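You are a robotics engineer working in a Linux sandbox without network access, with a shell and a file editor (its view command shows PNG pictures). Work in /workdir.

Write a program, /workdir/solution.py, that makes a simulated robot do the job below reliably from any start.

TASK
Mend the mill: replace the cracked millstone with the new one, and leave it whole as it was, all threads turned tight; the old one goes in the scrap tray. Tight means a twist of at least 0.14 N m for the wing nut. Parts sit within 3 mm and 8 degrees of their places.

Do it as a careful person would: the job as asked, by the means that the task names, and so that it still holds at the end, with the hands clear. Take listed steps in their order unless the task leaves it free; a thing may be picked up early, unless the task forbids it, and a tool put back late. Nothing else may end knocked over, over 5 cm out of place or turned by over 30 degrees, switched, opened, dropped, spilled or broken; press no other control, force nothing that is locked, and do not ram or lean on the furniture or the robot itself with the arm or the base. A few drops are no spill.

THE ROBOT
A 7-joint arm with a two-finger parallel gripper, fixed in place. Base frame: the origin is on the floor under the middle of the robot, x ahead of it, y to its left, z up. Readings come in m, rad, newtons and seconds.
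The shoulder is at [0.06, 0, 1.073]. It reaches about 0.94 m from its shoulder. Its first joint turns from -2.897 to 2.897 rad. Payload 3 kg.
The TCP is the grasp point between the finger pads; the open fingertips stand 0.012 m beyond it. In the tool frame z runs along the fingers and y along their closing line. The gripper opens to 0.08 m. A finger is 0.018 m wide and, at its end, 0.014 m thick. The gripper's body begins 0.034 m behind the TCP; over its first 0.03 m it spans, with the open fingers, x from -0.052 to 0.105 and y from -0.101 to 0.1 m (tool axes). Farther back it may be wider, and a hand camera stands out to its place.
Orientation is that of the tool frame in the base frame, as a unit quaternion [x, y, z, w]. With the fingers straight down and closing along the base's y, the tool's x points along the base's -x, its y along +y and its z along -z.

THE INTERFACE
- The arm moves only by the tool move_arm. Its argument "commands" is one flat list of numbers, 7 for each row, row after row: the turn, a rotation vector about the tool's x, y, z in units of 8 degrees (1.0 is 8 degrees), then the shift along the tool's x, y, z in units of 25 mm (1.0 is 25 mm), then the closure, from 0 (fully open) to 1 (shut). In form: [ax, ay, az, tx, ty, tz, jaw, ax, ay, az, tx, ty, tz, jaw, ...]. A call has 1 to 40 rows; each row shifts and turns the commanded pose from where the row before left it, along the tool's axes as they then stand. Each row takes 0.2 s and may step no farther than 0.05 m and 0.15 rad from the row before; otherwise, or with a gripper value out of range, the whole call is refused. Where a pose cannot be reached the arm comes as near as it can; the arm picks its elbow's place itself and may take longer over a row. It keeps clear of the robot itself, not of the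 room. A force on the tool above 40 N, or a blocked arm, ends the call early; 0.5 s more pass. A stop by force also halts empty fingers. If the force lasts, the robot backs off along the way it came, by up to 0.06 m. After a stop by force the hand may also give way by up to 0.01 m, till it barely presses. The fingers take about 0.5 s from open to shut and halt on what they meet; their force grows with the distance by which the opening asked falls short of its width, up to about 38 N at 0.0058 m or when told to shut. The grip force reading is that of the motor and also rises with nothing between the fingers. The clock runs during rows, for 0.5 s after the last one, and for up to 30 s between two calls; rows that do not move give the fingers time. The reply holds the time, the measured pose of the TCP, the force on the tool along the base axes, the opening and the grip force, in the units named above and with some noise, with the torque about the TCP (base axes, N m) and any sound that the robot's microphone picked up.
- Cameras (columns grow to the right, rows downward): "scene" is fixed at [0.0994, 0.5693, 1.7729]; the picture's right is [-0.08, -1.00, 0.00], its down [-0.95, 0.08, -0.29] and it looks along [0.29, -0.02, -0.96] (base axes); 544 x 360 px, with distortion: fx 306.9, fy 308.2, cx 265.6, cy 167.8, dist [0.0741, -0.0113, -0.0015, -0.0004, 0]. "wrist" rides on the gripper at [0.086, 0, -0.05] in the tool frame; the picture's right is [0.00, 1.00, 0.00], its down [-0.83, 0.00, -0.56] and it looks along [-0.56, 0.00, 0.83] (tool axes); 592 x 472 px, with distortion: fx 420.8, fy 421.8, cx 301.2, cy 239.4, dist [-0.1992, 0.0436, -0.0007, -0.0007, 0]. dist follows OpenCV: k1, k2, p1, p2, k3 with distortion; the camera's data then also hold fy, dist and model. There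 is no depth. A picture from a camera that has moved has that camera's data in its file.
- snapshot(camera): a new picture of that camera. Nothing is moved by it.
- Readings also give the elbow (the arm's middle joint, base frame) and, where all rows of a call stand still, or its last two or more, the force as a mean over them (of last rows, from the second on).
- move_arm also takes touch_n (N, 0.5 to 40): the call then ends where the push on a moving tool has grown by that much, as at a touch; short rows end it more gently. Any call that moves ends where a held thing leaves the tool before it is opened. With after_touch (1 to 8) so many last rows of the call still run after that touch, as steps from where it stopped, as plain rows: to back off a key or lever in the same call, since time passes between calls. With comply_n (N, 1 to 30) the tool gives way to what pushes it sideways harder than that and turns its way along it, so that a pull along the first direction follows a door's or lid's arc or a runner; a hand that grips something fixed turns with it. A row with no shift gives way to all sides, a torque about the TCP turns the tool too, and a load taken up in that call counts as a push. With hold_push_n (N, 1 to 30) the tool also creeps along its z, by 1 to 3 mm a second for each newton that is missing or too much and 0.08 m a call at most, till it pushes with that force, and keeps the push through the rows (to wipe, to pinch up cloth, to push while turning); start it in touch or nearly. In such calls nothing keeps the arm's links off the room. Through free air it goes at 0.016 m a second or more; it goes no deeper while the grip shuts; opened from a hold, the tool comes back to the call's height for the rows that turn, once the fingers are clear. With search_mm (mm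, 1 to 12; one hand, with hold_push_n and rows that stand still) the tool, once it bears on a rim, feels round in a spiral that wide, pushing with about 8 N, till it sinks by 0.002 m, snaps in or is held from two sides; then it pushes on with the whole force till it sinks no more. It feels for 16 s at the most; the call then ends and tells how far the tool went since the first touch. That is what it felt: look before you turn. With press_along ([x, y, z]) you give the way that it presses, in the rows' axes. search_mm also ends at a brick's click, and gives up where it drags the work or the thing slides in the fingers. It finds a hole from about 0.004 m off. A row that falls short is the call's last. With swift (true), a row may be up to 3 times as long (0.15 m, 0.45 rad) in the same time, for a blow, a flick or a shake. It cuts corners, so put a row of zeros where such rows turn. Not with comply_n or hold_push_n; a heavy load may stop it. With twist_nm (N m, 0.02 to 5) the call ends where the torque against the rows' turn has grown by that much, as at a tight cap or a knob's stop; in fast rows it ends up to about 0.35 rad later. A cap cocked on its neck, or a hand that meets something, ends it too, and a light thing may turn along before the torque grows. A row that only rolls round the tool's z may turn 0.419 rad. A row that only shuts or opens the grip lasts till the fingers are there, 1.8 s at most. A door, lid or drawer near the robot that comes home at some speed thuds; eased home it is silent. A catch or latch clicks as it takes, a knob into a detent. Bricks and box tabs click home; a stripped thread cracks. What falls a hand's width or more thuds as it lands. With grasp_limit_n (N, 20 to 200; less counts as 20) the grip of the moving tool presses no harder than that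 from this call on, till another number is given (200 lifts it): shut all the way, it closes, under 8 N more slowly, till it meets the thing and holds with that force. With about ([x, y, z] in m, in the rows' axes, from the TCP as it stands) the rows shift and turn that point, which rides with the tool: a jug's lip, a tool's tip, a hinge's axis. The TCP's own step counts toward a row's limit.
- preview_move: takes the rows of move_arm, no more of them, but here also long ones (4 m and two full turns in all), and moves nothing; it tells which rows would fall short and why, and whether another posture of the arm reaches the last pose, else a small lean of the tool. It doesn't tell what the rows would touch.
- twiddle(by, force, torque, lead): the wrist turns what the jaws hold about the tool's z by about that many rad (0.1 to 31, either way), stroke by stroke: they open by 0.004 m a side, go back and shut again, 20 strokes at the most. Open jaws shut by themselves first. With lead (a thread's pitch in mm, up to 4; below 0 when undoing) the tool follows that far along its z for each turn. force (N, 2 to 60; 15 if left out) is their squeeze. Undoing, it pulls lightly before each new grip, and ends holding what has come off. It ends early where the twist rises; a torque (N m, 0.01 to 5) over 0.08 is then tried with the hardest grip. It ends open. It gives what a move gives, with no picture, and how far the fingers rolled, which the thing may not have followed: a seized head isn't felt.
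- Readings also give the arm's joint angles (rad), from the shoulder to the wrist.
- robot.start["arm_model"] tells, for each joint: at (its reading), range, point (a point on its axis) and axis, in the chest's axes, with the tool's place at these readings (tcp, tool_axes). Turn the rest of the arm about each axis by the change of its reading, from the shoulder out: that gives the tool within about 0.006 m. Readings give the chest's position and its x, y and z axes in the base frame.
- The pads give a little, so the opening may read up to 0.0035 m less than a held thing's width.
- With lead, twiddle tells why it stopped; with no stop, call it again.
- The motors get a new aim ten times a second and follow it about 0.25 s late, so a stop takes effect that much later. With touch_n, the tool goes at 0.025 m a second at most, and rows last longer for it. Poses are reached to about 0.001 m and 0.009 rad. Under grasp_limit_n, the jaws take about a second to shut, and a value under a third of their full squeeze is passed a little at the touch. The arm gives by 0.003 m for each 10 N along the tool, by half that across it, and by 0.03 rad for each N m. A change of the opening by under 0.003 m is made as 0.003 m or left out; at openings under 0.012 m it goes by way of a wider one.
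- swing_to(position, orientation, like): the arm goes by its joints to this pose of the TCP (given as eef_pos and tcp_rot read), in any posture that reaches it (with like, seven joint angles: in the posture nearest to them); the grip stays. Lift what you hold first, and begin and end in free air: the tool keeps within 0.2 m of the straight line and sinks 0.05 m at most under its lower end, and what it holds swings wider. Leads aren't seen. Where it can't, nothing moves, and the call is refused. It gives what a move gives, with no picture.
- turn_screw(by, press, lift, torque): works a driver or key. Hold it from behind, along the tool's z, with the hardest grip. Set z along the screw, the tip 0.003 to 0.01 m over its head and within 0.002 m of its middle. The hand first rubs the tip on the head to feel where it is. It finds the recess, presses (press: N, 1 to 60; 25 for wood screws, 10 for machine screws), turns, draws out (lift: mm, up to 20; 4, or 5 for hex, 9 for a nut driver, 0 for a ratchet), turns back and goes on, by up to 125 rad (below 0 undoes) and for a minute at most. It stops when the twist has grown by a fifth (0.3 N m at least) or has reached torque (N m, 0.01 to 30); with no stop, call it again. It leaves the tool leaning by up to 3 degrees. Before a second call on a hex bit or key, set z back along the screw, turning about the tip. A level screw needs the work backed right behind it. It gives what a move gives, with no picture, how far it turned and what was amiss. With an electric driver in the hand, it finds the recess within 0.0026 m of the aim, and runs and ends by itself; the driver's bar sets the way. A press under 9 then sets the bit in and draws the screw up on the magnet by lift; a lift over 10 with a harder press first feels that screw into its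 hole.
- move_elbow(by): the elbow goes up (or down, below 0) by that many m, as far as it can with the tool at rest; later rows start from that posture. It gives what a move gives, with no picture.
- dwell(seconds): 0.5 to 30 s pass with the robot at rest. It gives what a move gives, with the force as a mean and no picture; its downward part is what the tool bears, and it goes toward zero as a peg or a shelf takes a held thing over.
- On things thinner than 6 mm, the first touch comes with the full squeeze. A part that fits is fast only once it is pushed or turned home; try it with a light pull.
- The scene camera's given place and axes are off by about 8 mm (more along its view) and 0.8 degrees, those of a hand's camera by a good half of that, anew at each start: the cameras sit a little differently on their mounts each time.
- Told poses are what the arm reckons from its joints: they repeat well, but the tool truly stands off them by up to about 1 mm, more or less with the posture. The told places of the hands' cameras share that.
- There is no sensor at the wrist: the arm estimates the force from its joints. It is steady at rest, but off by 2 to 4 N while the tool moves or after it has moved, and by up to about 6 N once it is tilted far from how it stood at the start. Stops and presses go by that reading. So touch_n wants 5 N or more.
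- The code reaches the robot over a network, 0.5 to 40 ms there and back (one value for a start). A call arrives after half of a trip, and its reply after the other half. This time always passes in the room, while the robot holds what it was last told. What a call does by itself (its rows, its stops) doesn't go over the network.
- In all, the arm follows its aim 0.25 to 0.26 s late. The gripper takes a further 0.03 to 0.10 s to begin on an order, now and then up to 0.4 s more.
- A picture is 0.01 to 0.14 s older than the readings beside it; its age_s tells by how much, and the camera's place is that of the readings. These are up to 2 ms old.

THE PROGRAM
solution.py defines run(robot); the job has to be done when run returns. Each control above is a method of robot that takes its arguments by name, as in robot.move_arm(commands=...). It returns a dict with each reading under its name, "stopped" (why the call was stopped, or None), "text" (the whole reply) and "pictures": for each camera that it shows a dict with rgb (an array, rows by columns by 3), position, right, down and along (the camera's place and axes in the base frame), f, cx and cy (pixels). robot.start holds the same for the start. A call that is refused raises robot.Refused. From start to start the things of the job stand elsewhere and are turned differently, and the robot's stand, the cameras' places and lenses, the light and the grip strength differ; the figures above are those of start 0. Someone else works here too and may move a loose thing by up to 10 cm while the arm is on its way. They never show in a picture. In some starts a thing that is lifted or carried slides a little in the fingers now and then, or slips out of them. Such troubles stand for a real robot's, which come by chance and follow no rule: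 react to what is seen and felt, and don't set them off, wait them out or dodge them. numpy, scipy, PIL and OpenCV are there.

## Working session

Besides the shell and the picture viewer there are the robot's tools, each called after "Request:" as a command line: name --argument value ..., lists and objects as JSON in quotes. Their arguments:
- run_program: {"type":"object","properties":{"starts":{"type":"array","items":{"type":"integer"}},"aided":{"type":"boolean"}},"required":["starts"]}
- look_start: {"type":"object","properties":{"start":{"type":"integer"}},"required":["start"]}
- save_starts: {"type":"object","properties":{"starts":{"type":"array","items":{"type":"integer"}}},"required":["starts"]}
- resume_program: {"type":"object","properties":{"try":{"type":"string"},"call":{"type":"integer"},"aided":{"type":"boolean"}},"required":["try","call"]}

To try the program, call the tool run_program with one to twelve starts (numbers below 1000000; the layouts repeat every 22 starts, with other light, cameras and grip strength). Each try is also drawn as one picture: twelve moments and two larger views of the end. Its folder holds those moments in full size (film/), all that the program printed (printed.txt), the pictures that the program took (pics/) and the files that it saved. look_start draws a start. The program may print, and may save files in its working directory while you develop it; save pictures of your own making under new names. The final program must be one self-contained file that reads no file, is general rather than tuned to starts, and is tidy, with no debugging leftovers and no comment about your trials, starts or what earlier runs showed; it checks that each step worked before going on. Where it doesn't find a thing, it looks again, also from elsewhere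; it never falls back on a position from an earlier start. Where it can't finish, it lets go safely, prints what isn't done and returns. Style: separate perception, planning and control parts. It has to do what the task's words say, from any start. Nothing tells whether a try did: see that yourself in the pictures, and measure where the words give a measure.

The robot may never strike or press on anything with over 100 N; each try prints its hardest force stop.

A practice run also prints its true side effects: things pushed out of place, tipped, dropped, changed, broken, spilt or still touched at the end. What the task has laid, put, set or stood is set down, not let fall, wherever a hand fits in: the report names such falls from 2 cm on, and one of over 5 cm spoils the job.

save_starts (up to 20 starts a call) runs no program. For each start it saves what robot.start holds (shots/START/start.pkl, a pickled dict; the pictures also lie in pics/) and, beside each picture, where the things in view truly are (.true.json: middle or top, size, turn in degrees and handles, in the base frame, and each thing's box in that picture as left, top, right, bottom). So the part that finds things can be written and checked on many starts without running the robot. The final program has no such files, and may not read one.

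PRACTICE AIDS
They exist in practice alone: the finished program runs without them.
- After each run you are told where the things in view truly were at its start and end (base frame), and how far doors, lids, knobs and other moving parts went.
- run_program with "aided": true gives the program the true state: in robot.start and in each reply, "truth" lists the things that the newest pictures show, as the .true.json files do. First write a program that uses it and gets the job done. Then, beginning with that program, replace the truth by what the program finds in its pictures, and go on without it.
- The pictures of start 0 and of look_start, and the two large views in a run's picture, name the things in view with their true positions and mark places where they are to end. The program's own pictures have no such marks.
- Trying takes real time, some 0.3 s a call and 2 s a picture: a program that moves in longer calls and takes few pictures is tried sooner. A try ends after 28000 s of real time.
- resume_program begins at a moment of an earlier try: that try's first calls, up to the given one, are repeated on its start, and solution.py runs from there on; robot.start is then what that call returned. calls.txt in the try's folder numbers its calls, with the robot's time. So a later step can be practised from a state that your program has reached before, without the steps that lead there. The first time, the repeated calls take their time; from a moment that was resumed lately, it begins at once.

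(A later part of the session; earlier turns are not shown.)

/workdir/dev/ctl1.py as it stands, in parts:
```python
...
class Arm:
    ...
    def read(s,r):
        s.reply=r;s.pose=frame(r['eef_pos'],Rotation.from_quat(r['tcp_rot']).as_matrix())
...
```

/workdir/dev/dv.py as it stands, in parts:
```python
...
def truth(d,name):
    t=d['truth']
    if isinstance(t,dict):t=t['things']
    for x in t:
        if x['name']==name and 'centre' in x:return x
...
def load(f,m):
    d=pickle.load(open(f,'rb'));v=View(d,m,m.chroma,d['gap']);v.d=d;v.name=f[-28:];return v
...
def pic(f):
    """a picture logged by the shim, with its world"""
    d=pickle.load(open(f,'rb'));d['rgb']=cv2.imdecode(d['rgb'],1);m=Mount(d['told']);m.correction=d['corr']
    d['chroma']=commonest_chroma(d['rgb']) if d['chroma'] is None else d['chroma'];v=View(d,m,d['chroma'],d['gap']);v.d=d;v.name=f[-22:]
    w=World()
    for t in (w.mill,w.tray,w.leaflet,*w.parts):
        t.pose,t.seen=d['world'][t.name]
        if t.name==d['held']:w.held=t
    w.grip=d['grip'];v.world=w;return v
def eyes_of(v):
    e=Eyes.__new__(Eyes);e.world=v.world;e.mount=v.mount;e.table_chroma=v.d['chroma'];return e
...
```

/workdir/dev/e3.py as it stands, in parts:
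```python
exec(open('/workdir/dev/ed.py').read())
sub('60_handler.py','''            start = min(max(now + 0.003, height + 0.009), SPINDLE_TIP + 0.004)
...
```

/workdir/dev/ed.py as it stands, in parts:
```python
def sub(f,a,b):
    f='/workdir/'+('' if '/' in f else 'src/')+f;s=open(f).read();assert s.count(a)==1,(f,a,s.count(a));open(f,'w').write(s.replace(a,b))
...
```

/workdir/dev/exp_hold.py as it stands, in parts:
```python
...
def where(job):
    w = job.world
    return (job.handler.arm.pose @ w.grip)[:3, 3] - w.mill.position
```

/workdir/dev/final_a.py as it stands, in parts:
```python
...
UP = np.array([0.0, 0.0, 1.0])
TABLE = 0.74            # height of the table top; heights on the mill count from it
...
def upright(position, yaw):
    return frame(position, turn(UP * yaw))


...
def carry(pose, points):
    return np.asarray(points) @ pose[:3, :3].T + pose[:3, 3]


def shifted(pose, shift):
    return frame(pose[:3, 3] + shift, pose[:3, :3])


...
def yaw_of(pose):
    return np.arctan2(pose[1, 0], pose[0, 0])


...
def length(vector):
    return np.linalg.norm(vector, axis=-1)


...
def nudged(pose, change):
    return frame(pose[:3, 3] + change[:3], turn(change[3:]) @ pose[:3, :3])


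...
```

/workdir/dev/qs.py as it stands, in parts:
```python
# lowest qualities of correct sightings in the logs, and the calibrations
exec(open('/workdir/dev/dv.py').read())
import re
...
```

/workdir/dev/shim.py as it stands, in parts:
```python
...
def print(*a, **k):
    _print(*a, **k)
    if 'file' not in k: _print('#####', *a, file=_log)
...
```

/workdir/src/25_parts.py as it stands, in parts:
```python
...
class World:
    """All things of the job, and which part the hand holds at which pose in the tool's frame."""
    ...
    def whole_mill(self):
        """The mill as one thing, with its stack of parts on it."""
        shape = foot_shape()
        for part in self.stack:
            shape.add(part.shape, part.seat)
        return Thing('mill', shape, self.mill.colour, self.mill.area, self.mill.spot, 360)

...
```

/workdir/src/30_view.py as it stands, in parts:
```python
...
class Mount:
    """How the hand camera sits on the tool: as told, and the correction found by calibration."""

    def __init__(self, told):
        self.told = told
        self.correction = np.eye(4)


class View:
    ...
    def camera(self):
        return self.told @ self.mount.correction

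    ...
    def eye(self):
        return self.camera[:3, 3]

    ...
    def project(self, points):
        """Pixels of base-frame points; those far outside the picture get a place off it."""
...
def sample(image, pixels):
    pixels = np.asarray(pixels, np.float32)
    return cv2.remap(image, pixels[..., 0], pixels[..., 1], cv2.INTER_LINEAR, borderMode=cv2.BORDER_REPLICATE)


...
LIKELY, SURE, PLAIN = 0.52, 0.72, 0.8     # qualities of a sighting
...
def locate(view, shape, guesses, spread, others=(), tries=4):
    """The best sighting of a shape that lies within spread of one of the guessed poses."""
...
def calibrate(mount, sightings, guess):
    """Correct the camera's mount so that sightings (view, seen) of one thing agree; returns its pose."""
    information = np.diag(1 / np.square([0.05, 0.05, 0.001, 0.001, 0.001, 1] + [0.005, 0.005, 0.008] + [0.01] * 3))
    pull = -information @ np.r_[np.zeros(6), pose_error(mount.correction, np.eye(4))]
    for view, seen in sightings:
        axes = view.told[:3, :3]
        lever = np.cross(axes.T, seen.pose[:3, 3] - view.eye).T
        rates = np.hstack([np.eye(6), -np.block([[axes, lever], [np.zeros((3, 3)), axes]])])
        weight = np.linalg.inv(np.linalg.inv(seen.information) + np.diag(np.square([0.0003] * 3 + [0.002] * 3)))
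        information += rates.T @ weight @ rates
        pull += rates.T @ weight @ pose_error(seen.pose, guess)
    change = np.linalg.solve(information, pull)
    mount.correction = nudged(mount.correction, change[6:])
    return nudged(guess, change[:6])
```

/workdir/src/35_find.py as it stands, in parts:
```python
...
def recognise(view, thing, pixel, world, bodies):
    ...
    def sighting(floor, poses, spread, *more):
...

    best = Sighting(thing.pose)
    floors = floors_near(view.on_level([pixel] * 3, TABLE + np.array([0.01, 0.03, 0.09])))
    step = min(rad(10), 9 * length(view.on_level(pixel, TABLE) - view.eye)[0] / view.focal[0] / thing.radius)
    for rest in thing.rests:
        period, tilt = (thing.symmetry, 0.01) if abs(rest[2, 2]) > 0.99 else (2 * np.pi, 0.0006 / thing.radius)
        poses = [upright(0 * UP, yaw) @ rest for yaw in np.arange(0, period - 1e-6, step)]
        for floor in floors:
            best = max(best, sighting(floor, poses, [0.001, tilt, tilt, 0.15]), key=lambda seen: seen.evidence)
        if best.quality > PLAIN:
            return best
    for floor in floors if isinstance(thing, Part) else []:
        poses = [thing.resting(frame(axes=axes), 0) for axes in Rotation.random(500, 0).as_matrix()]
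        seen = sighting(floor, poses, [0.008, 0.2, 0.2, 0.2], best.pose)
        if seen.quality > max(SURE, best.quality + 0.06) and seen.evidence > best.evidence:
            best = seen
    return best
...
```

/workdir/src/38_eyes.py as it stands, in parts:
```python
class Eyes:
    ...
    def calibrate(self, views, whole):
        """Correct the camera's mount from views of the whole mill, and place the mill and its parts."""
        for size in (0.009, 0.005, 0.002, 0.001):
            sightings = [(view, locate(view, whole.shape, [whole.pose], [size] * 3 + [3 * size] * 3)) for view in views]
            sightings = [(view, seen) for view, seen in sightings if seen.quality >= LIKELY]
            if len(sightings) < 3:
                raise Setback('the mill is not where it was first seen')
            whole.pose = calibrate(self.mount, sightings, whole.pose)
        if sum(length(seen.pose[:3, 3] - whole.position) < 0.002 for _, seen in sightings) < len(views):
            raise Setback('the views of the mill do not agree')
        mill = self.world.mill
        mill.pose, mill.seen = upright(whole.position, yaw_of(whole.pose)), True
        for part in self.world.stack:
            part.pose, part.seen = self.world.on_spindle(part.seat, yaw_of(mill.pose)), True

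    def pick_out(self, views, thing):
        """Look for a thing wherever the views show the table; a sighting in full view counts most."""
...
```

```bash
cd /workdir; export OMP_NUM_THREADS=1; cat > /tmp/e.py <<'EOF'
exec(open('/workdir/dev/ed.py').read())
f='src/30_view.py'
sub(f,'''    """How the hand camera sits on the tool: as told, and the correction found by calibration."""

    def __init__(self, told):
        self.told = told
        self.correction = np.eye(4)
''','''    """How the hand camera sits on the tool: as told, the correction found by calibration, and the doubt left (m)."""

    def __init__(self, told):
        self.told = told
        self.correction, self.doubt = np.eye(4), 0.008
''')
sub(f,'''    """Correct the camera's mount so that sightings (view, seen) of one thing agree; returns its pose."""
    information = np.diag(1 / np.square([0.05, 0.05, 0.001, 0.001, 0.001, 1] + [0.005, 0.005, 0.008] + [0.01] * 3))
''','''    """Correct the camera's mount so that sightings (view, seen) of one thing on the table agree; returns its pose."""
    guess = upright([*guess[:2, 3], TABLE], yaw_of(guess))
    information = np.diag(1 / np.square([0.05, 0.05, 1e-4, 1e-4, 1e-4, 1] + [0.005, 0.005, 0.008] + [0.01] * 3))
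''')
sub(f,'[0.0003] * 3 + [0.002] * 3','[0.0005] * 3 + [0.002] * 3')
sub(f,'''    mount.correction = nudged(mount.correction, change[6:])
''','''    mount.correction, mount.doubt = nudged(mount.correction, change[6:]), 0.001
''')
sub('src/35_find.py','sighting(floor, poses, [0.001, tilt, tilt, 0.15]), key=lambda seen: seen.evidence)','seen, key=lambda each: each.evidence)')
sub('src/35_find.py','''            best = max(best, seen,''','''            seen = sighting(floor, poses, [view.mount.doubt, tilt, tilt, 0.15])
            best = max(best, seen,''')
f='src/38_eyes.py'
sub(f,'''            sightings = [(view, locate(view, whole.shape, [whole.pose], [size] * 3 + [3 * size] * 3)) for view in views]
            sightings = [(view, seen) for view, seen in sightings if seen.quality >= LIKELY]
''','''            sightings = []
            for view in views:
                guesses = [shifted(whole.pose, depth * size * view.camera[:3, 2]) for depth in (0, -1, 1, -2, 2)]
                seen = locate(view, whole.shape, guesses, [size] * 3 + [3 * size] * 3)
                sightings += [(view, seen)] if seen.quality >= LIKELY else []
''')
sub(f,'''        if sum(length(seen.pose[:3, 3] - whole.position) < 0.002 for _, seen in sightings) < len(views):''','''        if sum(length(seen.pose[:3, 3] - whole.position) < 0.003 for _, seen in sightings) < len(views) - 1:''')
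sub('dev/dv.py',"m.correction=d['corr']","m.correction=d['corr'];m.doubt=0.008 if np.allclose(d['corr'],np.eye(4)) else 0.001")
EOF
python /tmp/e.py; cat > dev/cal.py <<'EOF'
exec(open('/workdir/dev/dv.py').read())
import re,multiprocessing as mp
def one(r):
    k=0
    for l in open(r+'/log.txt'):
        m=re.match(r'c\d+ pic (\d+)',l)
        if m:k=int(m.group(1))
        if 'SEE mill' in l and 'REJ' not in l:break
    vs=[pic(r+'/%03d.pkl'%i) for i in range(k+6)]
    for v in vs:v.mount=vs[0].mount
    vs[0].world=World();e=eyes_of(vs[0]);whole=e.world.whole_mill();res=[];acc=e.accept
    e.accept=lambda t,s:(res.append(s),acc(t,s))[1]
    t0=time.process_time();e.pick_out(vs[:k+1],whole);far=res[-1];S=[]
    g=e.calibrate.__globals__;cal=g['calibrate']
    g['calibrate']=lambda m,s,x:(S.append(s),cal(m,s,x))[1]
    try:e.calibrate(vs[k+1:],whole);msg=''
    except Setback as x:msg=str(x)
    g['calibrate']=cal
    t=truth(vs[-1].d,'seed mill foot');d=pickle.load(open(sorted(glob.glob(r+'/*.pkl'))[-1],'rb'))
    return r,e.mount.correction,'%s far q%.2f z%.0f n%s qmin %.2f res %s err %s corr %s dcorr %s t%.0f %s'%(r[5:],far.quality,far.pose[2,3]*1e3,[len(s) for s in S],min(s.quality for _,s in S[-1]),np.round([length(s.pose[:3,3]-whole.position)*1e3 for _,s in S[-1]],1),np.round((whole.position+.075*UP-t['centre'])*1e3,1),np.round(e.mount.correction[:3,3]*1e3,1),np.round((e.mount.correction-d['corr'])[:3,3]*1e3,1),time.process_time()-t0,msg)
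if __name__=='__main__':
    C={}
    for r,c,o in mp.Pool(2).imap(one,[r for a in sys.argv[1:] for r in sorted(glob.glob(f'runs/{a}*'))]):print(o);C[r]=c
    pickle.dump(C,open('dev/cal3.pkl','wb'))
EOF
python dev/cal.py 044 048 051 052
```

```text
044_start50 far q0.86 z743 n[5, 5, 5, 5] qmin 0.83 res [0.4 0.2 0.1 0.2 0.2] err [-0.1  0.4 -0. ] corr [ 3.  -2.2  3.6] dcorr [-0.1  0.1 -0.3] t11 
044_start51 far q0.80 z739 n[5, 5, 5, 5] qmin 0.76 res [0.3 0.3 0.5 0.3 0.4] err [ 1.1  1.5 -0. ] corr [-0.  -2.  -2.8] dcorr [ 0.   0.2 -0.4] t11 
044_start52 far q0.87 z740 n[5, 5, 5, 5] qmin 0.86 res [0.4 0.3 0.3 0.2 0.3] err [-0.4  0.5 -0. ] corr [0.3 1.  0.7] dcorr [ 0.1  0.2 -0.6] t10 
044_start53 far q0.86 z749 n[5, 5, 5, 5] qmin 0.83 res [0.2 0.4 0.2 0.3 0.3] err [ 0.7 -0.6  0. ] corr [ 5.1 -4.5  8.7] dcorr [-0.2  0.   0.2] t11 
044_start54 far q0.82 z733 n[5, 5, 5, 5] qmin 0.81 res [0.7 0.5 0.3 0.4 0.4] err [-0.5 -0.1 -0. ] corr [ 0.5 -1.7 -9.5] dcorr [-0.1  0.4 -1.2] t10 
044_start59 far q0.88 z742 n[5, 5, 5, 5] qmin 0.87 res [0.1 0.2 0.4 0.3 0.3] err [-0.2  0.7  0. ] corr [-2.4 -0.3  5.6] dcorr [ 0. -0. -0.] t10 
048_start51 far q0.79 z739 n[5, 5, 5, 5] qmin 0.75 res [0.4 0.5 0.4 0.4 0.6] err [ 1.   1.5 -0. ] corr [ 0.1 -2.  -2.7] dcorr [-0.   0.2 -0.8] t11 
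048_start53 far q0.89 z748 n[5, 5, 5, 5] qmin 0.85 res [0.2 0.4 0.3 0.3 0.3] err [ 0.5 -0.5  0. ] corr [ 5.1 -4.6  8.6] dcorr [-0.2 -0.1  0.4] t12 
048_start55 far q0.89 z734 n[5, 5, 5, 5] qmin 0.85 res [0.1 0.4 0.1 0.4 0.2] err [ 0.4 -0.3 -0. ] corr [ 0.1 -1.8 -8.3] dcorr [ 0.1 -0.1 -0.2] t12 
048_start56 far q0.88 z740 n[5, 5, 5, 5] qmin 0.87 res [0.5 0.6 0.4 0.4 0.3] err [-0.1  0.7 -0. ] corr [0.9 3.6 0.9] dcorr [ 0.   0.1 -0.6] t22 
048_start57 far q0.89 z742 n[5, 5, 5, 5] qmin 0.80 res [0.  0.3 0.2 0.1 0.3] err [-0.4 -1.  -0. ] corr [ 0.7 -8.5 -0.6] dcorr [-0.  -0.1  0. ] t11 
048_start58 far q0.82 z734 n[5, 5, 5, 5] qmin 0.83 res [0.3 0.3 0.5 0.7 0.2] err [-1.2  0.9 -0. ] corr [ 3.3  0.8 -6.4] dcorr [-0.1 -0.  -0.2] t11 
051_start66 far q0.91 z736 n[5, 5, 5, 5] qmin 0.85 res [0.3 0.3 0.6 0.3 0.3] err [ 0.4 -1.2 -0. ] corr [-3.7  3.9  0.2] dcorr [ 0.1  0.  -0.4] t11 
051_start67 far q0.81 z733 n[5, 5, 5, 5] qmin 0.83 res [0.5 0.3 0.4 0.4 0.5] err [-0.1  0.2 -0. ] corr [-4.8  1.3 -6.7] dcorr [ 0.   0.  -0.2] t10 
051_start68 far q0.81 z733 n[5, 5, 5, 5] qmin 0.83 res [0.4 0.2 0.1 0.2 0.4] err [-1.3  0.5 -0. ] corr [ 2.1  3.6 -3.2] dcorr [ 0.1  0.  -0.1] t11 
051_start69 far q0.83 z733 n[5, 5, 5, 5] qmin 0.85 res [0.5 0.6 0.8 0.2 0.3] err [-0.8 -0.5 -0. ] corr [-2.8 -0.5 -6.5] dcorr [ 0.   0.2 -0.7] t11 
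051_start70 far q0.70 z731 n[5, 5, 5, 5] qmin 0.82 res [0.6 0.6 0.6 0.4 0.5] err [ 0.8 -0.2 -0. ] corr [ 1.8  1.7 -6.8] dcorr [-0.   0.4 -0.8] t27 
051_start71 far q0.83 z738 n[5, 5, 5, 5] qmin 0.82 res [0.5 0.4 0.4 0.3 0.4] err [ 1.5 -1.7 -0. ] corr [-3.6  2.6 -1. ] dcorr [-0.   0.1 -0.4] t11 
052_start72 far q0.83 z741 n[5, 5, 5, 5] qmin 0.79 res [0.1 0.2 0.3 0.3 0.3] err [ 0.7 -0.4  0. ] corr [-5.8 -2.2  1.9] dcorr [-0.1  0.1 -0.1] t12 
052_start73 far q0.85 z744 n[5, 5, 5, 5] qmin 0.80 res [0.8 0.7 0.4 0.5 0.7] err [-0.  -0.1 -0. ] corr [ 2.5 -2.4  1.8] dcorr [ 0.1  0.3 -1.4] t12 
052_start74 far q0.85 z731 n[5, 5, 5, 5] qmin 0.85 res [0.6 0.3 0.4 0.3 0.5] err [ 1.1  0.1 -0. ] corr [ 3.7  1.6 -7.2] dcorr [-0.   0.3 -0.5] t12 
052_start75 far q0.89 z746 n[5, 5, 5, 5] qmin 0.86 res [0.9 0.4 0.5 0.4 0.6] err [ 0.6 -0.8 -0. ] corr [ 3.3 -0.7  7.3] dcorr [ 0.   0.3 -1.3] t13 
052_start76 far q0.85 z739 n[5, 5, 5, 5] qmin 0.84 res [1.3 1.  0.7 1.  1.3] err [-0.8  0.2 -0.1] corr [-1.3  3.2  1.5] dcorr [-0.   0.8 -2.6] t12 
052_start77 far q0.85 z757 n[5, 5, 5, 5] qmin 0.83 res [0.1 0.4 0.3 0.4 0.6] err [-0.6  0.8  0. ] corr [-0.7 -4.  17.3] dcorr [-0.1 -0.2  0.2] t13 
```

```bash
cd /workdir; export OMP_NUM_THREADS=1; cat > dev/fing.py <<'EOF'
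exec(open('/workdir/dev/dv.py').read())
C=pickle.load(open('dev/cal3.pkl','rb'));ims=[]
ys=np.arange(-0.07,0.07,0.0001);zs=np.arange(0.02,-0.015,-0.0001)
for r,c in C.items():
    v=pic(r+'/001.pkl');old=pickle.load(open(sorted(glob.glob(r+'/*.pkl'))[-1],'rb'))['corr'];out=[]
    for corr in (old,c):
        v.mount.correction=corr
        P=np.stack(np.broadcast_arrays(0.009,ys[None],zs[:,None]),-1)
        im=sample(v.image,v.project(carry(v.tool,P))).mean(-1)
        row=im[(zs<0.006)&(zs>0.002)].mean(0);g=np.gradient(cv2.GaussianBlur(row[None],(0,0),2)[0])
        a=ys[np.argmin(np.where((ys<-0.044)&(ys>-0.058),g,0))];b=ys[np.argmax(np.where((ys>0.044)&(ys<0.058),g,0))]
        col=im[:,(np.abs(ys-a-0.004)<0.001)|(np.abs(ys-b+0.004)<0.001)].mean(1);gz=np.gradient(cv2.GaussianBlur(col[None],(0,0),2)[0])
        out.append((b-a-v.d['gap'],(a+b)/2,zs[np.argmin(np.where(zs>0.005,gz,0))]))
    print(r[5:],np.round(np.array(out)*1e3,1).tolist())
    if len(ims)<2:ims.append(np.clip(im*150,0,255).astype(np.uint8))
cv2.imwrite('dev/a.png',np.vstack(ims))
EOF
python dev/fing.py
```

```text
044_start50 [[18.2, -0.1, 10.3], [18.3, -0.2, 10.0]]
044_start51 [[17.7, 0.1, 9.8], [17.8, 0.2, 9.5]]
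044_start52 [[18.2, 0.1, 10.5], [18.5, 0.3, 10.1]]
044_start53 [[17.6, -0.1, 10.1], [17.5, -0.1, 10.2]]
044_start54 [[17.4, 0.1, 17.1], [17.8, 0.1, 16.4]]
044_start59 [[18.1, 0.1, 9.5], [18.2, 0.1, 9.6]]
048_start51 [[17.5, 0.1, 10.1], [17.8, 0.2, 9.6]]
048_start53 [[17.5, 0.2, 9.9], [17.5, 0.1, 10.2]]
048_start55 [[18.1, 0.1, 10.0], [18.2, 0.1, 10.0]]
048_start56 [[18.0, 0.2, 10.3], [18.4, 0.3, 10.0]]
048_start57 [[18.4, -0.7, 10.5], [18.4, -0.7, 10.6]]
048_start58 [[18.2, 0.2, 10.6], [18.3, 0.2, 10.6]]
051_start66 [[17.9, 0.1, 9.7], [18.1, 0.2, 19.7]]
051_start67 [[18.7, -0.5, 10.6], [18.8, -0.4, 10.5]]
051_start68 [[18.7, -0.2, 10.7], [18.7, -0.1, 10.7]]
051_start69 [[17.4, -0.2, 16.7], [17.6, -0.1, 16.3]]
051_start70 [[17.8, 0.3, 10.4], [18.0, 0.3, 9.7]]
051_start71 [[18.2, -0.3, 10.3], [18.3, -0.4, 10.1]]
052_start72 [[18.5, 0.3, 10.9], [18.5, 0.2, 10.8]]
052_start73 [[18.3, -0.1, 10.7], [18.9, -0.1, 9.7]]
052_start74 [[18.3, 0.8, 10.9], [18.4, 0.8, 10.4]]
052_start75 [[17.6, -0.4, 11.4], [18.3, -0.4, 10.5]]
052_start76 [[17.6, -0.3, 19.7], [18.7, -0.3, 18.3]]
052_start77 [[18.4, 0.2, 10.7], [18.4, 0.1, 11.1]]
```

```bash
cd /workdir; wc -l src/*.py; cat src/38_eyes.py; cat src/60_handler.py
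```

```text
  114 src/10_geometry.py
  107 src/20_shape.py
  246 src/25_parts.py
  265 src/30_view.py
   98 src/35_find.py
  125 src/38_eyes.py
   63 src/40_kinematics.py
  196 src/45_planner.py
   63 src/50_arm.py
  238 src/60_handler.py
  103 src/65_nut.py
  170 src/70_job.py
 1788 total
class Eyes:
    """Takes pictures with the hand camera and keeps the world's poses up to date from them."""

    def __init__(self, robot, world):
        self.robot, self.world = robot, world
        self.mount = Mount(invert(tool_pose(robot.start)) @ camera_pose(robot.start['pictures']['wrist']))
        self.table_chroma = None

    def scene_bearing(self):
        """The direction in which the fixed camera looks at the table."""
        position, along = camera_pose(self.robot.start['pictures']['scene'])[:3, [3, 2]].T
        return bearing(position + along * (TABLE - position[2]) / along[2])

    def look(self, gap):
        picture = self.robot.snapshot(camera='wrist')['pictures']['wrist']
        if self.table_chroma is None:
            self.table_chroma = commonest_chroma(np.asarray(picture['rgb']))
        view = View(picture, self.mount, self.table_chroma, gap)
        if self.world.held:
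            self.world.held.pose = view.tool @ self.world.grip
        return view

    def others(self, thing):
        """All that can hide the thing, a part in the hand included."""
        held = self.world.held
        return self.world.bodies(thing) + ([(held.shape, held.pose)] if held not in (None, thing) else [])

    def accept(self, thing, seen):
        """Take a good enough sighting as the thing's pose; the mill takes its parts along."""
        if seen.quality < LIKELY:
            return False
        pose = thing.likeliest(seen.pose)
        if thing in self.world.parts:
            pose = max(pose, thing.resting(pose, TABLE), key=lambda each: each[2, 3])
        if thing is self.world.mill:
            for part in self.world.mounted():
                part.pose = pose @ invert(thing.pose) @ part.pose
        thing.pose, thing.seen = pose, True
        return True

    def calibrate(self, views, whole):
        """Correct the camera's mount from views of the whole mill, and place the mill and its parts."""
        for size in (0.009, 0.005, 0.002, 0.001):
            sightings = []
            for view in views:
                guesses = [shifted(whole.pose, depth * size * view.camera[:3, 2]) for depth in (0, -1, 1, -2, 2)]
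                seen = locate(view, whole.shape, guesses, [size] * 3 + [3 * size] * 3)
                sightings += [(view, seen)] if seen.quality >= LIKELY else []
            if len(sightings) < 3:
                raise Setback('the mill is not where it was first seen')
            whole.pose = calibrate(self.mount, sightings, whole.pose)
        if sum(length(seen.pose[:3, 3] - whole.position) < 0.003 for _, seen in sightings) < len(views) - 1:
            raise Setback('the views of the mill do not agree')
        mill = self.world.mill
        mill.pose, mill.seen = upright(whole.position, yaw_of(whole.pose)), True
        for part in self.world.stack:
            part.pose, part.seen = self.world.on_spindle(part.seat, yaw_of(mill.pose)), True

    def pick_out(self, views, thing):
        """Look for a thing wherever the views show the table; a sighting in full view counts most."""
        others, best, best_score = self.others(thing), Sighting(thing.pose), 0
        for view in views:
            for pixel in spot(view, thing, self.world, others)[:3]:
                if best_score < SURE:
                    seen = recognise(view, thing, pixel, self.world, others)
                    score = seen.quality * view.inside(view.project(carry(seen.pose, thing.shape.corners()))).mean()
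                    if score > best_score:
                        best, best_score = seen, score
        if thing is self.world.old and tilt_of(best.pose) > np.pi / 2:      # it may go either way up
            best = best._replace(pose=best.pose @ frame(2 * thing.spot, turn([np.pi, 0, 0])))
        return self.accept(thing, best)

    def follow(self, view, thing):
        """Refine the pose of a thing that should still be about where it was; tells whether it is."""
        mounted = thing in self.world.mounted()
        turns = np.linspace(-1, 1, 11) * min(0.45 * thing.symmetry, rad(20) if mounted else 0.011 / thing.radius)
        if mounted:
            heights = {self.world.height(thing), thing.seat}
            turns = np.arange(0, np.pi, rad(10)) if thing is self.world.nut else turns
            return self._on_spindle(view, thing, heights, yaw_of(thing.pose) + turns)
        guesses = [turned(thing.pose, angle * UP, thing.position) for angle in turns]
        if thing is self.world.mill:
            spread = [0.002, 0.002, 1e-4, 1e-4, 1e-4, 0.02]
        elif tilt_of(thing.pose) < STANDING:
            spread = [0.004, 0.004, 0.0005, 0.005, 0.005, 0.1]
        else:
            spread = [0.003, 0.003, 0.001, 0.04, 0.04, 0.05]
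        return self.accept(thing, locate(view, thing.shape, guesses, spread, self.others(thing)))

    def _on_spindle(self, view, part, heights, yaws):
        guesses = [self.world.on_spindle(height, yaw) for height in heights for yaw in yaws]
        tilt = 0.005
        if part is self.world.crank:
            guesses, tilt = [drooping(guess, angle) for guess in guesses for angle in rad([1, 6, 12])], 0.04
        spread = [0.001, 0.001, 0.003, tilt, tilt, 0.1]
        return self.accept(part, locate(view, part.shape, guesses, spread, self.others(part), 8))

    def search(self, view, thing):
        """Look for a missing thing: on the spindle if it was near it, and on all that lies below."""
        world = self.world
        if thing in world.parts and apart(thing.position, world.mill.position) < 0.05:
            if not self.follow(view, world.mill):
                self.pick_out([view], world.mill)
            heights = np.arange(thing.seat, SPINDLE_TIP, 0.006)[:3]
            if self._on_spindle(view, thing, heights, np.arange(0, thing.symmetry, rad(8))):
                return True
        return self.pick_out([view], thing)

    def measure_grip(self, view, grasp):
        """Find how the held part sits in the fingers; tells whether it could be seen there."""
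        part = self.world.held
        meant = view.tool @ invert(grasp.tool)
        guesses = [part.pose] + [shifted(turned(meant, meant[:3, :3] @ play, view.tool[:3, 3]), -slid * UP)
                                 for play in part.play for slid in (0, 0.004, 0.008, 0.013, 0.018)]
        seen = locate(view, part.shape, guesses, [0.002, 0.002, 0.002, 0.04, 0.04, 0.1], self.others(part), 8)
        if self.accept(part, seen):
            self.world.grip = invert(view.tool) @ part.pose
        return seen.quality >= LIKELY

    def is_bare(self, view, point):
        """Whether nothing but the table shows around a point on it."""
        around = point + np.vstack([radius * heading(np.arange(24) * np.pi / 12) for radius in (0.02, 0.04, 0.06)])
        return view.shows(~view.mask('table') & ~view.covered(self.others(None)), around).mean() < 0.1


class Handler:
    """Finds, takes, carries and sets down the parts, and checks each of these as it goes."""

    TOUCH = 10      # N

    def __init__(self, robot):
        self.world = World()
        self.arm = Arm(robot)
        self.eyes = Eyes(robot, self.world)
        self.planner = Planner(robot.start, self.world)
        self.grasp = None

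    def look(self):
        return self.eyes.look(self.arm.gap)

    def check_hold(self):
        part = self.world.held
        if part and (self.arm.gap < 0.002 or 'left the tool' in (self.arm.stopped or '')):
            self.release()
            part.seen = False
            raise Setback(f'the {part.name} slipped out of the fingers')

    def check_arrival(self, pose):
        self.arm.reckon(0.002)
        self.check_hold()
        if self.arm.stopped or length(pose[:3, 3] - self.arm.pose[:3, 3]) > 0.008:
            raise Setback(f'the hand did not get where it should: {self.arm.stopped}')

    def move(self, *poses, **options):
        """Move through free air."""
        self.arm.move(*poses, **options)
        self.check_arrival(poses[-1])

    def feel(self, *poses, stride=0.004):
        """Move slowly, and stop at a touch; tells whether the way was free."""
        free = self.arm.move(*poses, stride=stride, roll=0.06, touch_n=self.TOUCH)
        self.check_hold()
        return free

    def hover(self, pose):
        """Feel the way to a pose in free air, and make up for what the hand then stands off it."""
        self.feel(pose)
        self.arm.reckon(0.0009)
        self.feel(pose)

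    def withdraw(self, pose):
        """Move away toward a pose, as far as the arm gets."""
        self.arm.move(pose)
        self.check_arrival(self.arm.pose)

    def swing(self, pose, posture):
        """Go by the joints to a posture; tells whether the robot found a way."""
        if not self.arm.swing(pose, posture):
            return False
        self.check_arrival(pose)
        return True

    def travel(self, work, later=()):
        """Go over all things to the pose above work, in a posture that also serves the later poses."""
        for stride in (1.0, 0.3):
            first, swings = self.planner.route(self.arm.pose, self.arm.joints, work, later, stride)
            if first[2, 3] > self.arm.pose[2, 3] + 0.005:
                self.move(above(self.arm.pose), first)
            if all(self.swing(*each) for each in swings):
                break
        else:
            raise Setback('the arm finds no way there')
        if self.arm.pose[2, 3] > work[2, 3] + 0.005:
            self.move(above(work))

    def confirm(self, thing, view=None):
        """See that a thing is where it should be, and refine its pose."""
        if not self.eyes.follow(view or self.look(), thing):
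            thing.seen = False
            raise Setback(f'the {thing.name} is not where it was')

    def find(self, thing):
        """Search for a thing that has gone missing, from one place after another."""
        last = thing.pose
        for lookout in [] if thing.seen else self.planner.lookouts(thing.position):
            self.travel(lookout)
            if self.eyes.search(self.look(), thing) and self.inspect(thing):
                return
            thing.pose = last
        if not thing.seen:
            raise Setback(f'the {thing.name} is nowhere to be seen')

    def inspect(self, thing):
        """Check from close by how a loose part lies that was seen from afar; tells whether it is there."""
        if thing in self.world.parts and thing not in self.world.mounted():
            viewpoint = self.planner.viewpoint(thing)
            thing.seen = False
            self.arm.grip(OPEN)
            self.travel(viewpoint)
            self.move(viewpoint)
            self.eyes.pick_out([self.look()], thing)
        return thing.seen

    def reach(self, part, grasp):
        """Bring the open fingers around a part."""
        self.grasp = grasp
        self.travel(part.pose @ grasp.tool)
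        self.arm.grip(grasp.opening)
        self.confirm(part)
        self.move(above(part.pose @ grasp.tool))
        self.feel(part.pose @ grasp.tool)
        self.confirm(part)
        self.hover(part.pose @ grasp.tool)
        if length((part.pose @ grasp.tool - self.arm.pose)[:3, 3]) > 0.0025:
            part.seen = False
            raise Setback(f'something keeps the fingers off the {part.name}')

    def close(self, part):
        """Shut the fingers on a part, which they centre between them."""
        self.arm.grip(0)
        if abs(self.arm.gap - self.grasp.width) > 0.005:
            self.arm.grip(self.grasp.opening)
            part.seen = False
            raise Setback(f'the fingers missed the {part.name}')
        self.world.held, self.world.grip = part, invert(self.arm.pose) @ part.pose
        self.world.grip[1, 3] = invert(self.grasp.tool)[1, 3]

    def holding(self, pose):
        """The tool's pose that brings the held part to this one."""
        return pose @ invert(self.world.grip)

    def release(self, opening=None):
        part, self.world.held = self.world.held, None
        part.pose = self.arm.pose @ self.world.grip
        self.arm.grip(opening or self.grasp.opening)

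    def draw_off(self, part):
        """If the held part is on the spindle, level it and lift it clear."""
        world = self.world
        for _ in range(6):
            part.pose = self.arm.pose @ world.grip
            if apart(part.position, world.mill.position) > 0.008 or world.height(part) > SPINDLE_TIP + 0.006:
                return
            self.feel(*[self.holding(world.on_spindle(height, yaw_of(part.pose)))
                        for height in (world.height(part), SPINDLE_TIP + 0.009)])
        raise Setback(f'the {part.name} sticks on the spindle')

    def fetch(self, part):
        """Take a part that has fallen or is hard to get at, and set it on a free place, more upright than it lay."""
        grasp = self.planner.rescue(part)
        if not grasp:
            part.seen = False
            raise Setback(f'the hand cannot get at the {part.name}')
        self.reach(part, grasp)
        part.pose = turned(part.pose, grasp.skew * UP, self.arm.pose[:3, 3])    # the closing fingers square it up
        self.grasp = grasp._replace(tool=invert(part.pose) @ self.arm.pose)
        self.close(part)
        if not self.eyes.measure_grip(self.look(), self.grasp):
            self.release()
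            part.seen = False
            raise Setback(f'the {part.name} has turned between the fingers')
        self.park()

    def take(self, part, seat_yaw=None):
        """Get a part into the hand and free of the mill, wherever it is."""
        self.find(part)
        for _ in range(4):
            grasp = self.planner.grasp(part, seat_yaw)
            if grasp:
                self.reach(part, grasp)
                self.close(part)
                return self.draw_off(part)
            self.fetch(part)
        raise Setback(f'the {part.name} does not stay upright')

    def lower(self, part, place, opening=None):
        """Set the held part down at a place below the hand, let go, and see where it has come to rest."""
        self.move(above(self.holding(place)))
        for _ in range(3):
            if self.feel(self.holding(shifted(place, -0.002 * UP))):
                break
        if self.arm.pose[2, 3] > self.holding(place)[2, 3] + 0.025:
            self.planner.ground.block(place[:3, 3])
            raise Setback(f'the {part.name} meets something above its place')
        self.release(opening)
        self.withdraw(above(self.arm.pose))
        part.pose = upright([*part.position[:2], self.world.floor(part.position, part)], yaw_of(part.pose))
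        part.seen = tilt_of(place) < rad(45) and self.eyes.follow(self.look(), part)
        self.find(part)

    def park(self):
        """Set what the hand holds down on a free place of the table."""
        part = self.world.held
        self.draw_off(part)
        place = self.planner.parking(part, self.arm.pose, self.grasp.opening)
        work, middle = self.holding(place), carry(place, part.spot)
        self.travel(work)
        view = self.look()
        if not self.eyes.is_bare(view, [*middle[:2], TABLE]):
            self.planner.ground.block(middle)
            raise Setback('something lies on the place that was free')
        self.eyes.measure_grip(view, self.grasp)
        self.lower(part, part.resting(work @ self.world.grip, TABLE))

    def check_grip(self, view=None):
        """See how the held part sits in the fingers, and that it is still good for fitting; returns its height."""
        self.check_hold()
        seen = self.eyes.measure_grip(view or self.look(), self.grasp)
        slip = pose_error(self.world.grip, invert(self.grasp.tool))
        if not seen or length(slip[:3]) > 0.012 or abs(slip[4]) > rad(14):
            raise Setback(f'the {self.world.held.name} has shifted between the fingers')
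        return self.world.height(self.world.held)

    def thread(self, part, height, yaws, bearer):
        """Lower the held part down the spindle to a height, in line with the thing that is to bear it.

        Where it rides on its key the next yaw is tried; where else it is caught, the hand feels round for the way.
        """
        world = self.world
        self.find(world.mill)
        works = [self.holding(world.on_spindle(height, yaw)) for yaw in yaws]
        self.travel(works[0], works[1:])
        view = self.look()
        self.check_grip(view)
        self.confirm(world.mill, view)
        if bearer is not world.mill:
            self.eyes.follow(view, bearer)
        centre, start, rides = (bearer.position - world.mill.position) * [1, 1, 0], SPINDLE_TIP + 0.004, 0
        for _ in range(3 + 2 * len(yaws)):
            foot = shifted(self.holding(world.on_spindle(0, yaws[rides % len(yaws)])), centre)
            self.hover(shifted(foot, start * UP))
            self.feel(shifted(foot, (height - 0.001) * UP))
            over = self.check_grip() - height
            if over > (KEY if rides < len(yaws) - 1 else SEATED):
                self.arm.seek_hole()
                over = self.check_grip() - height
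            if over < SEATED:
                return
            start, rides = height + over + 0.006, rides + (over < KEY)
            self.feel(shifted(self.arm.aim, 0.006 * UP))
        raise Setback(f'the {part.name} did not go down the spindle')
```

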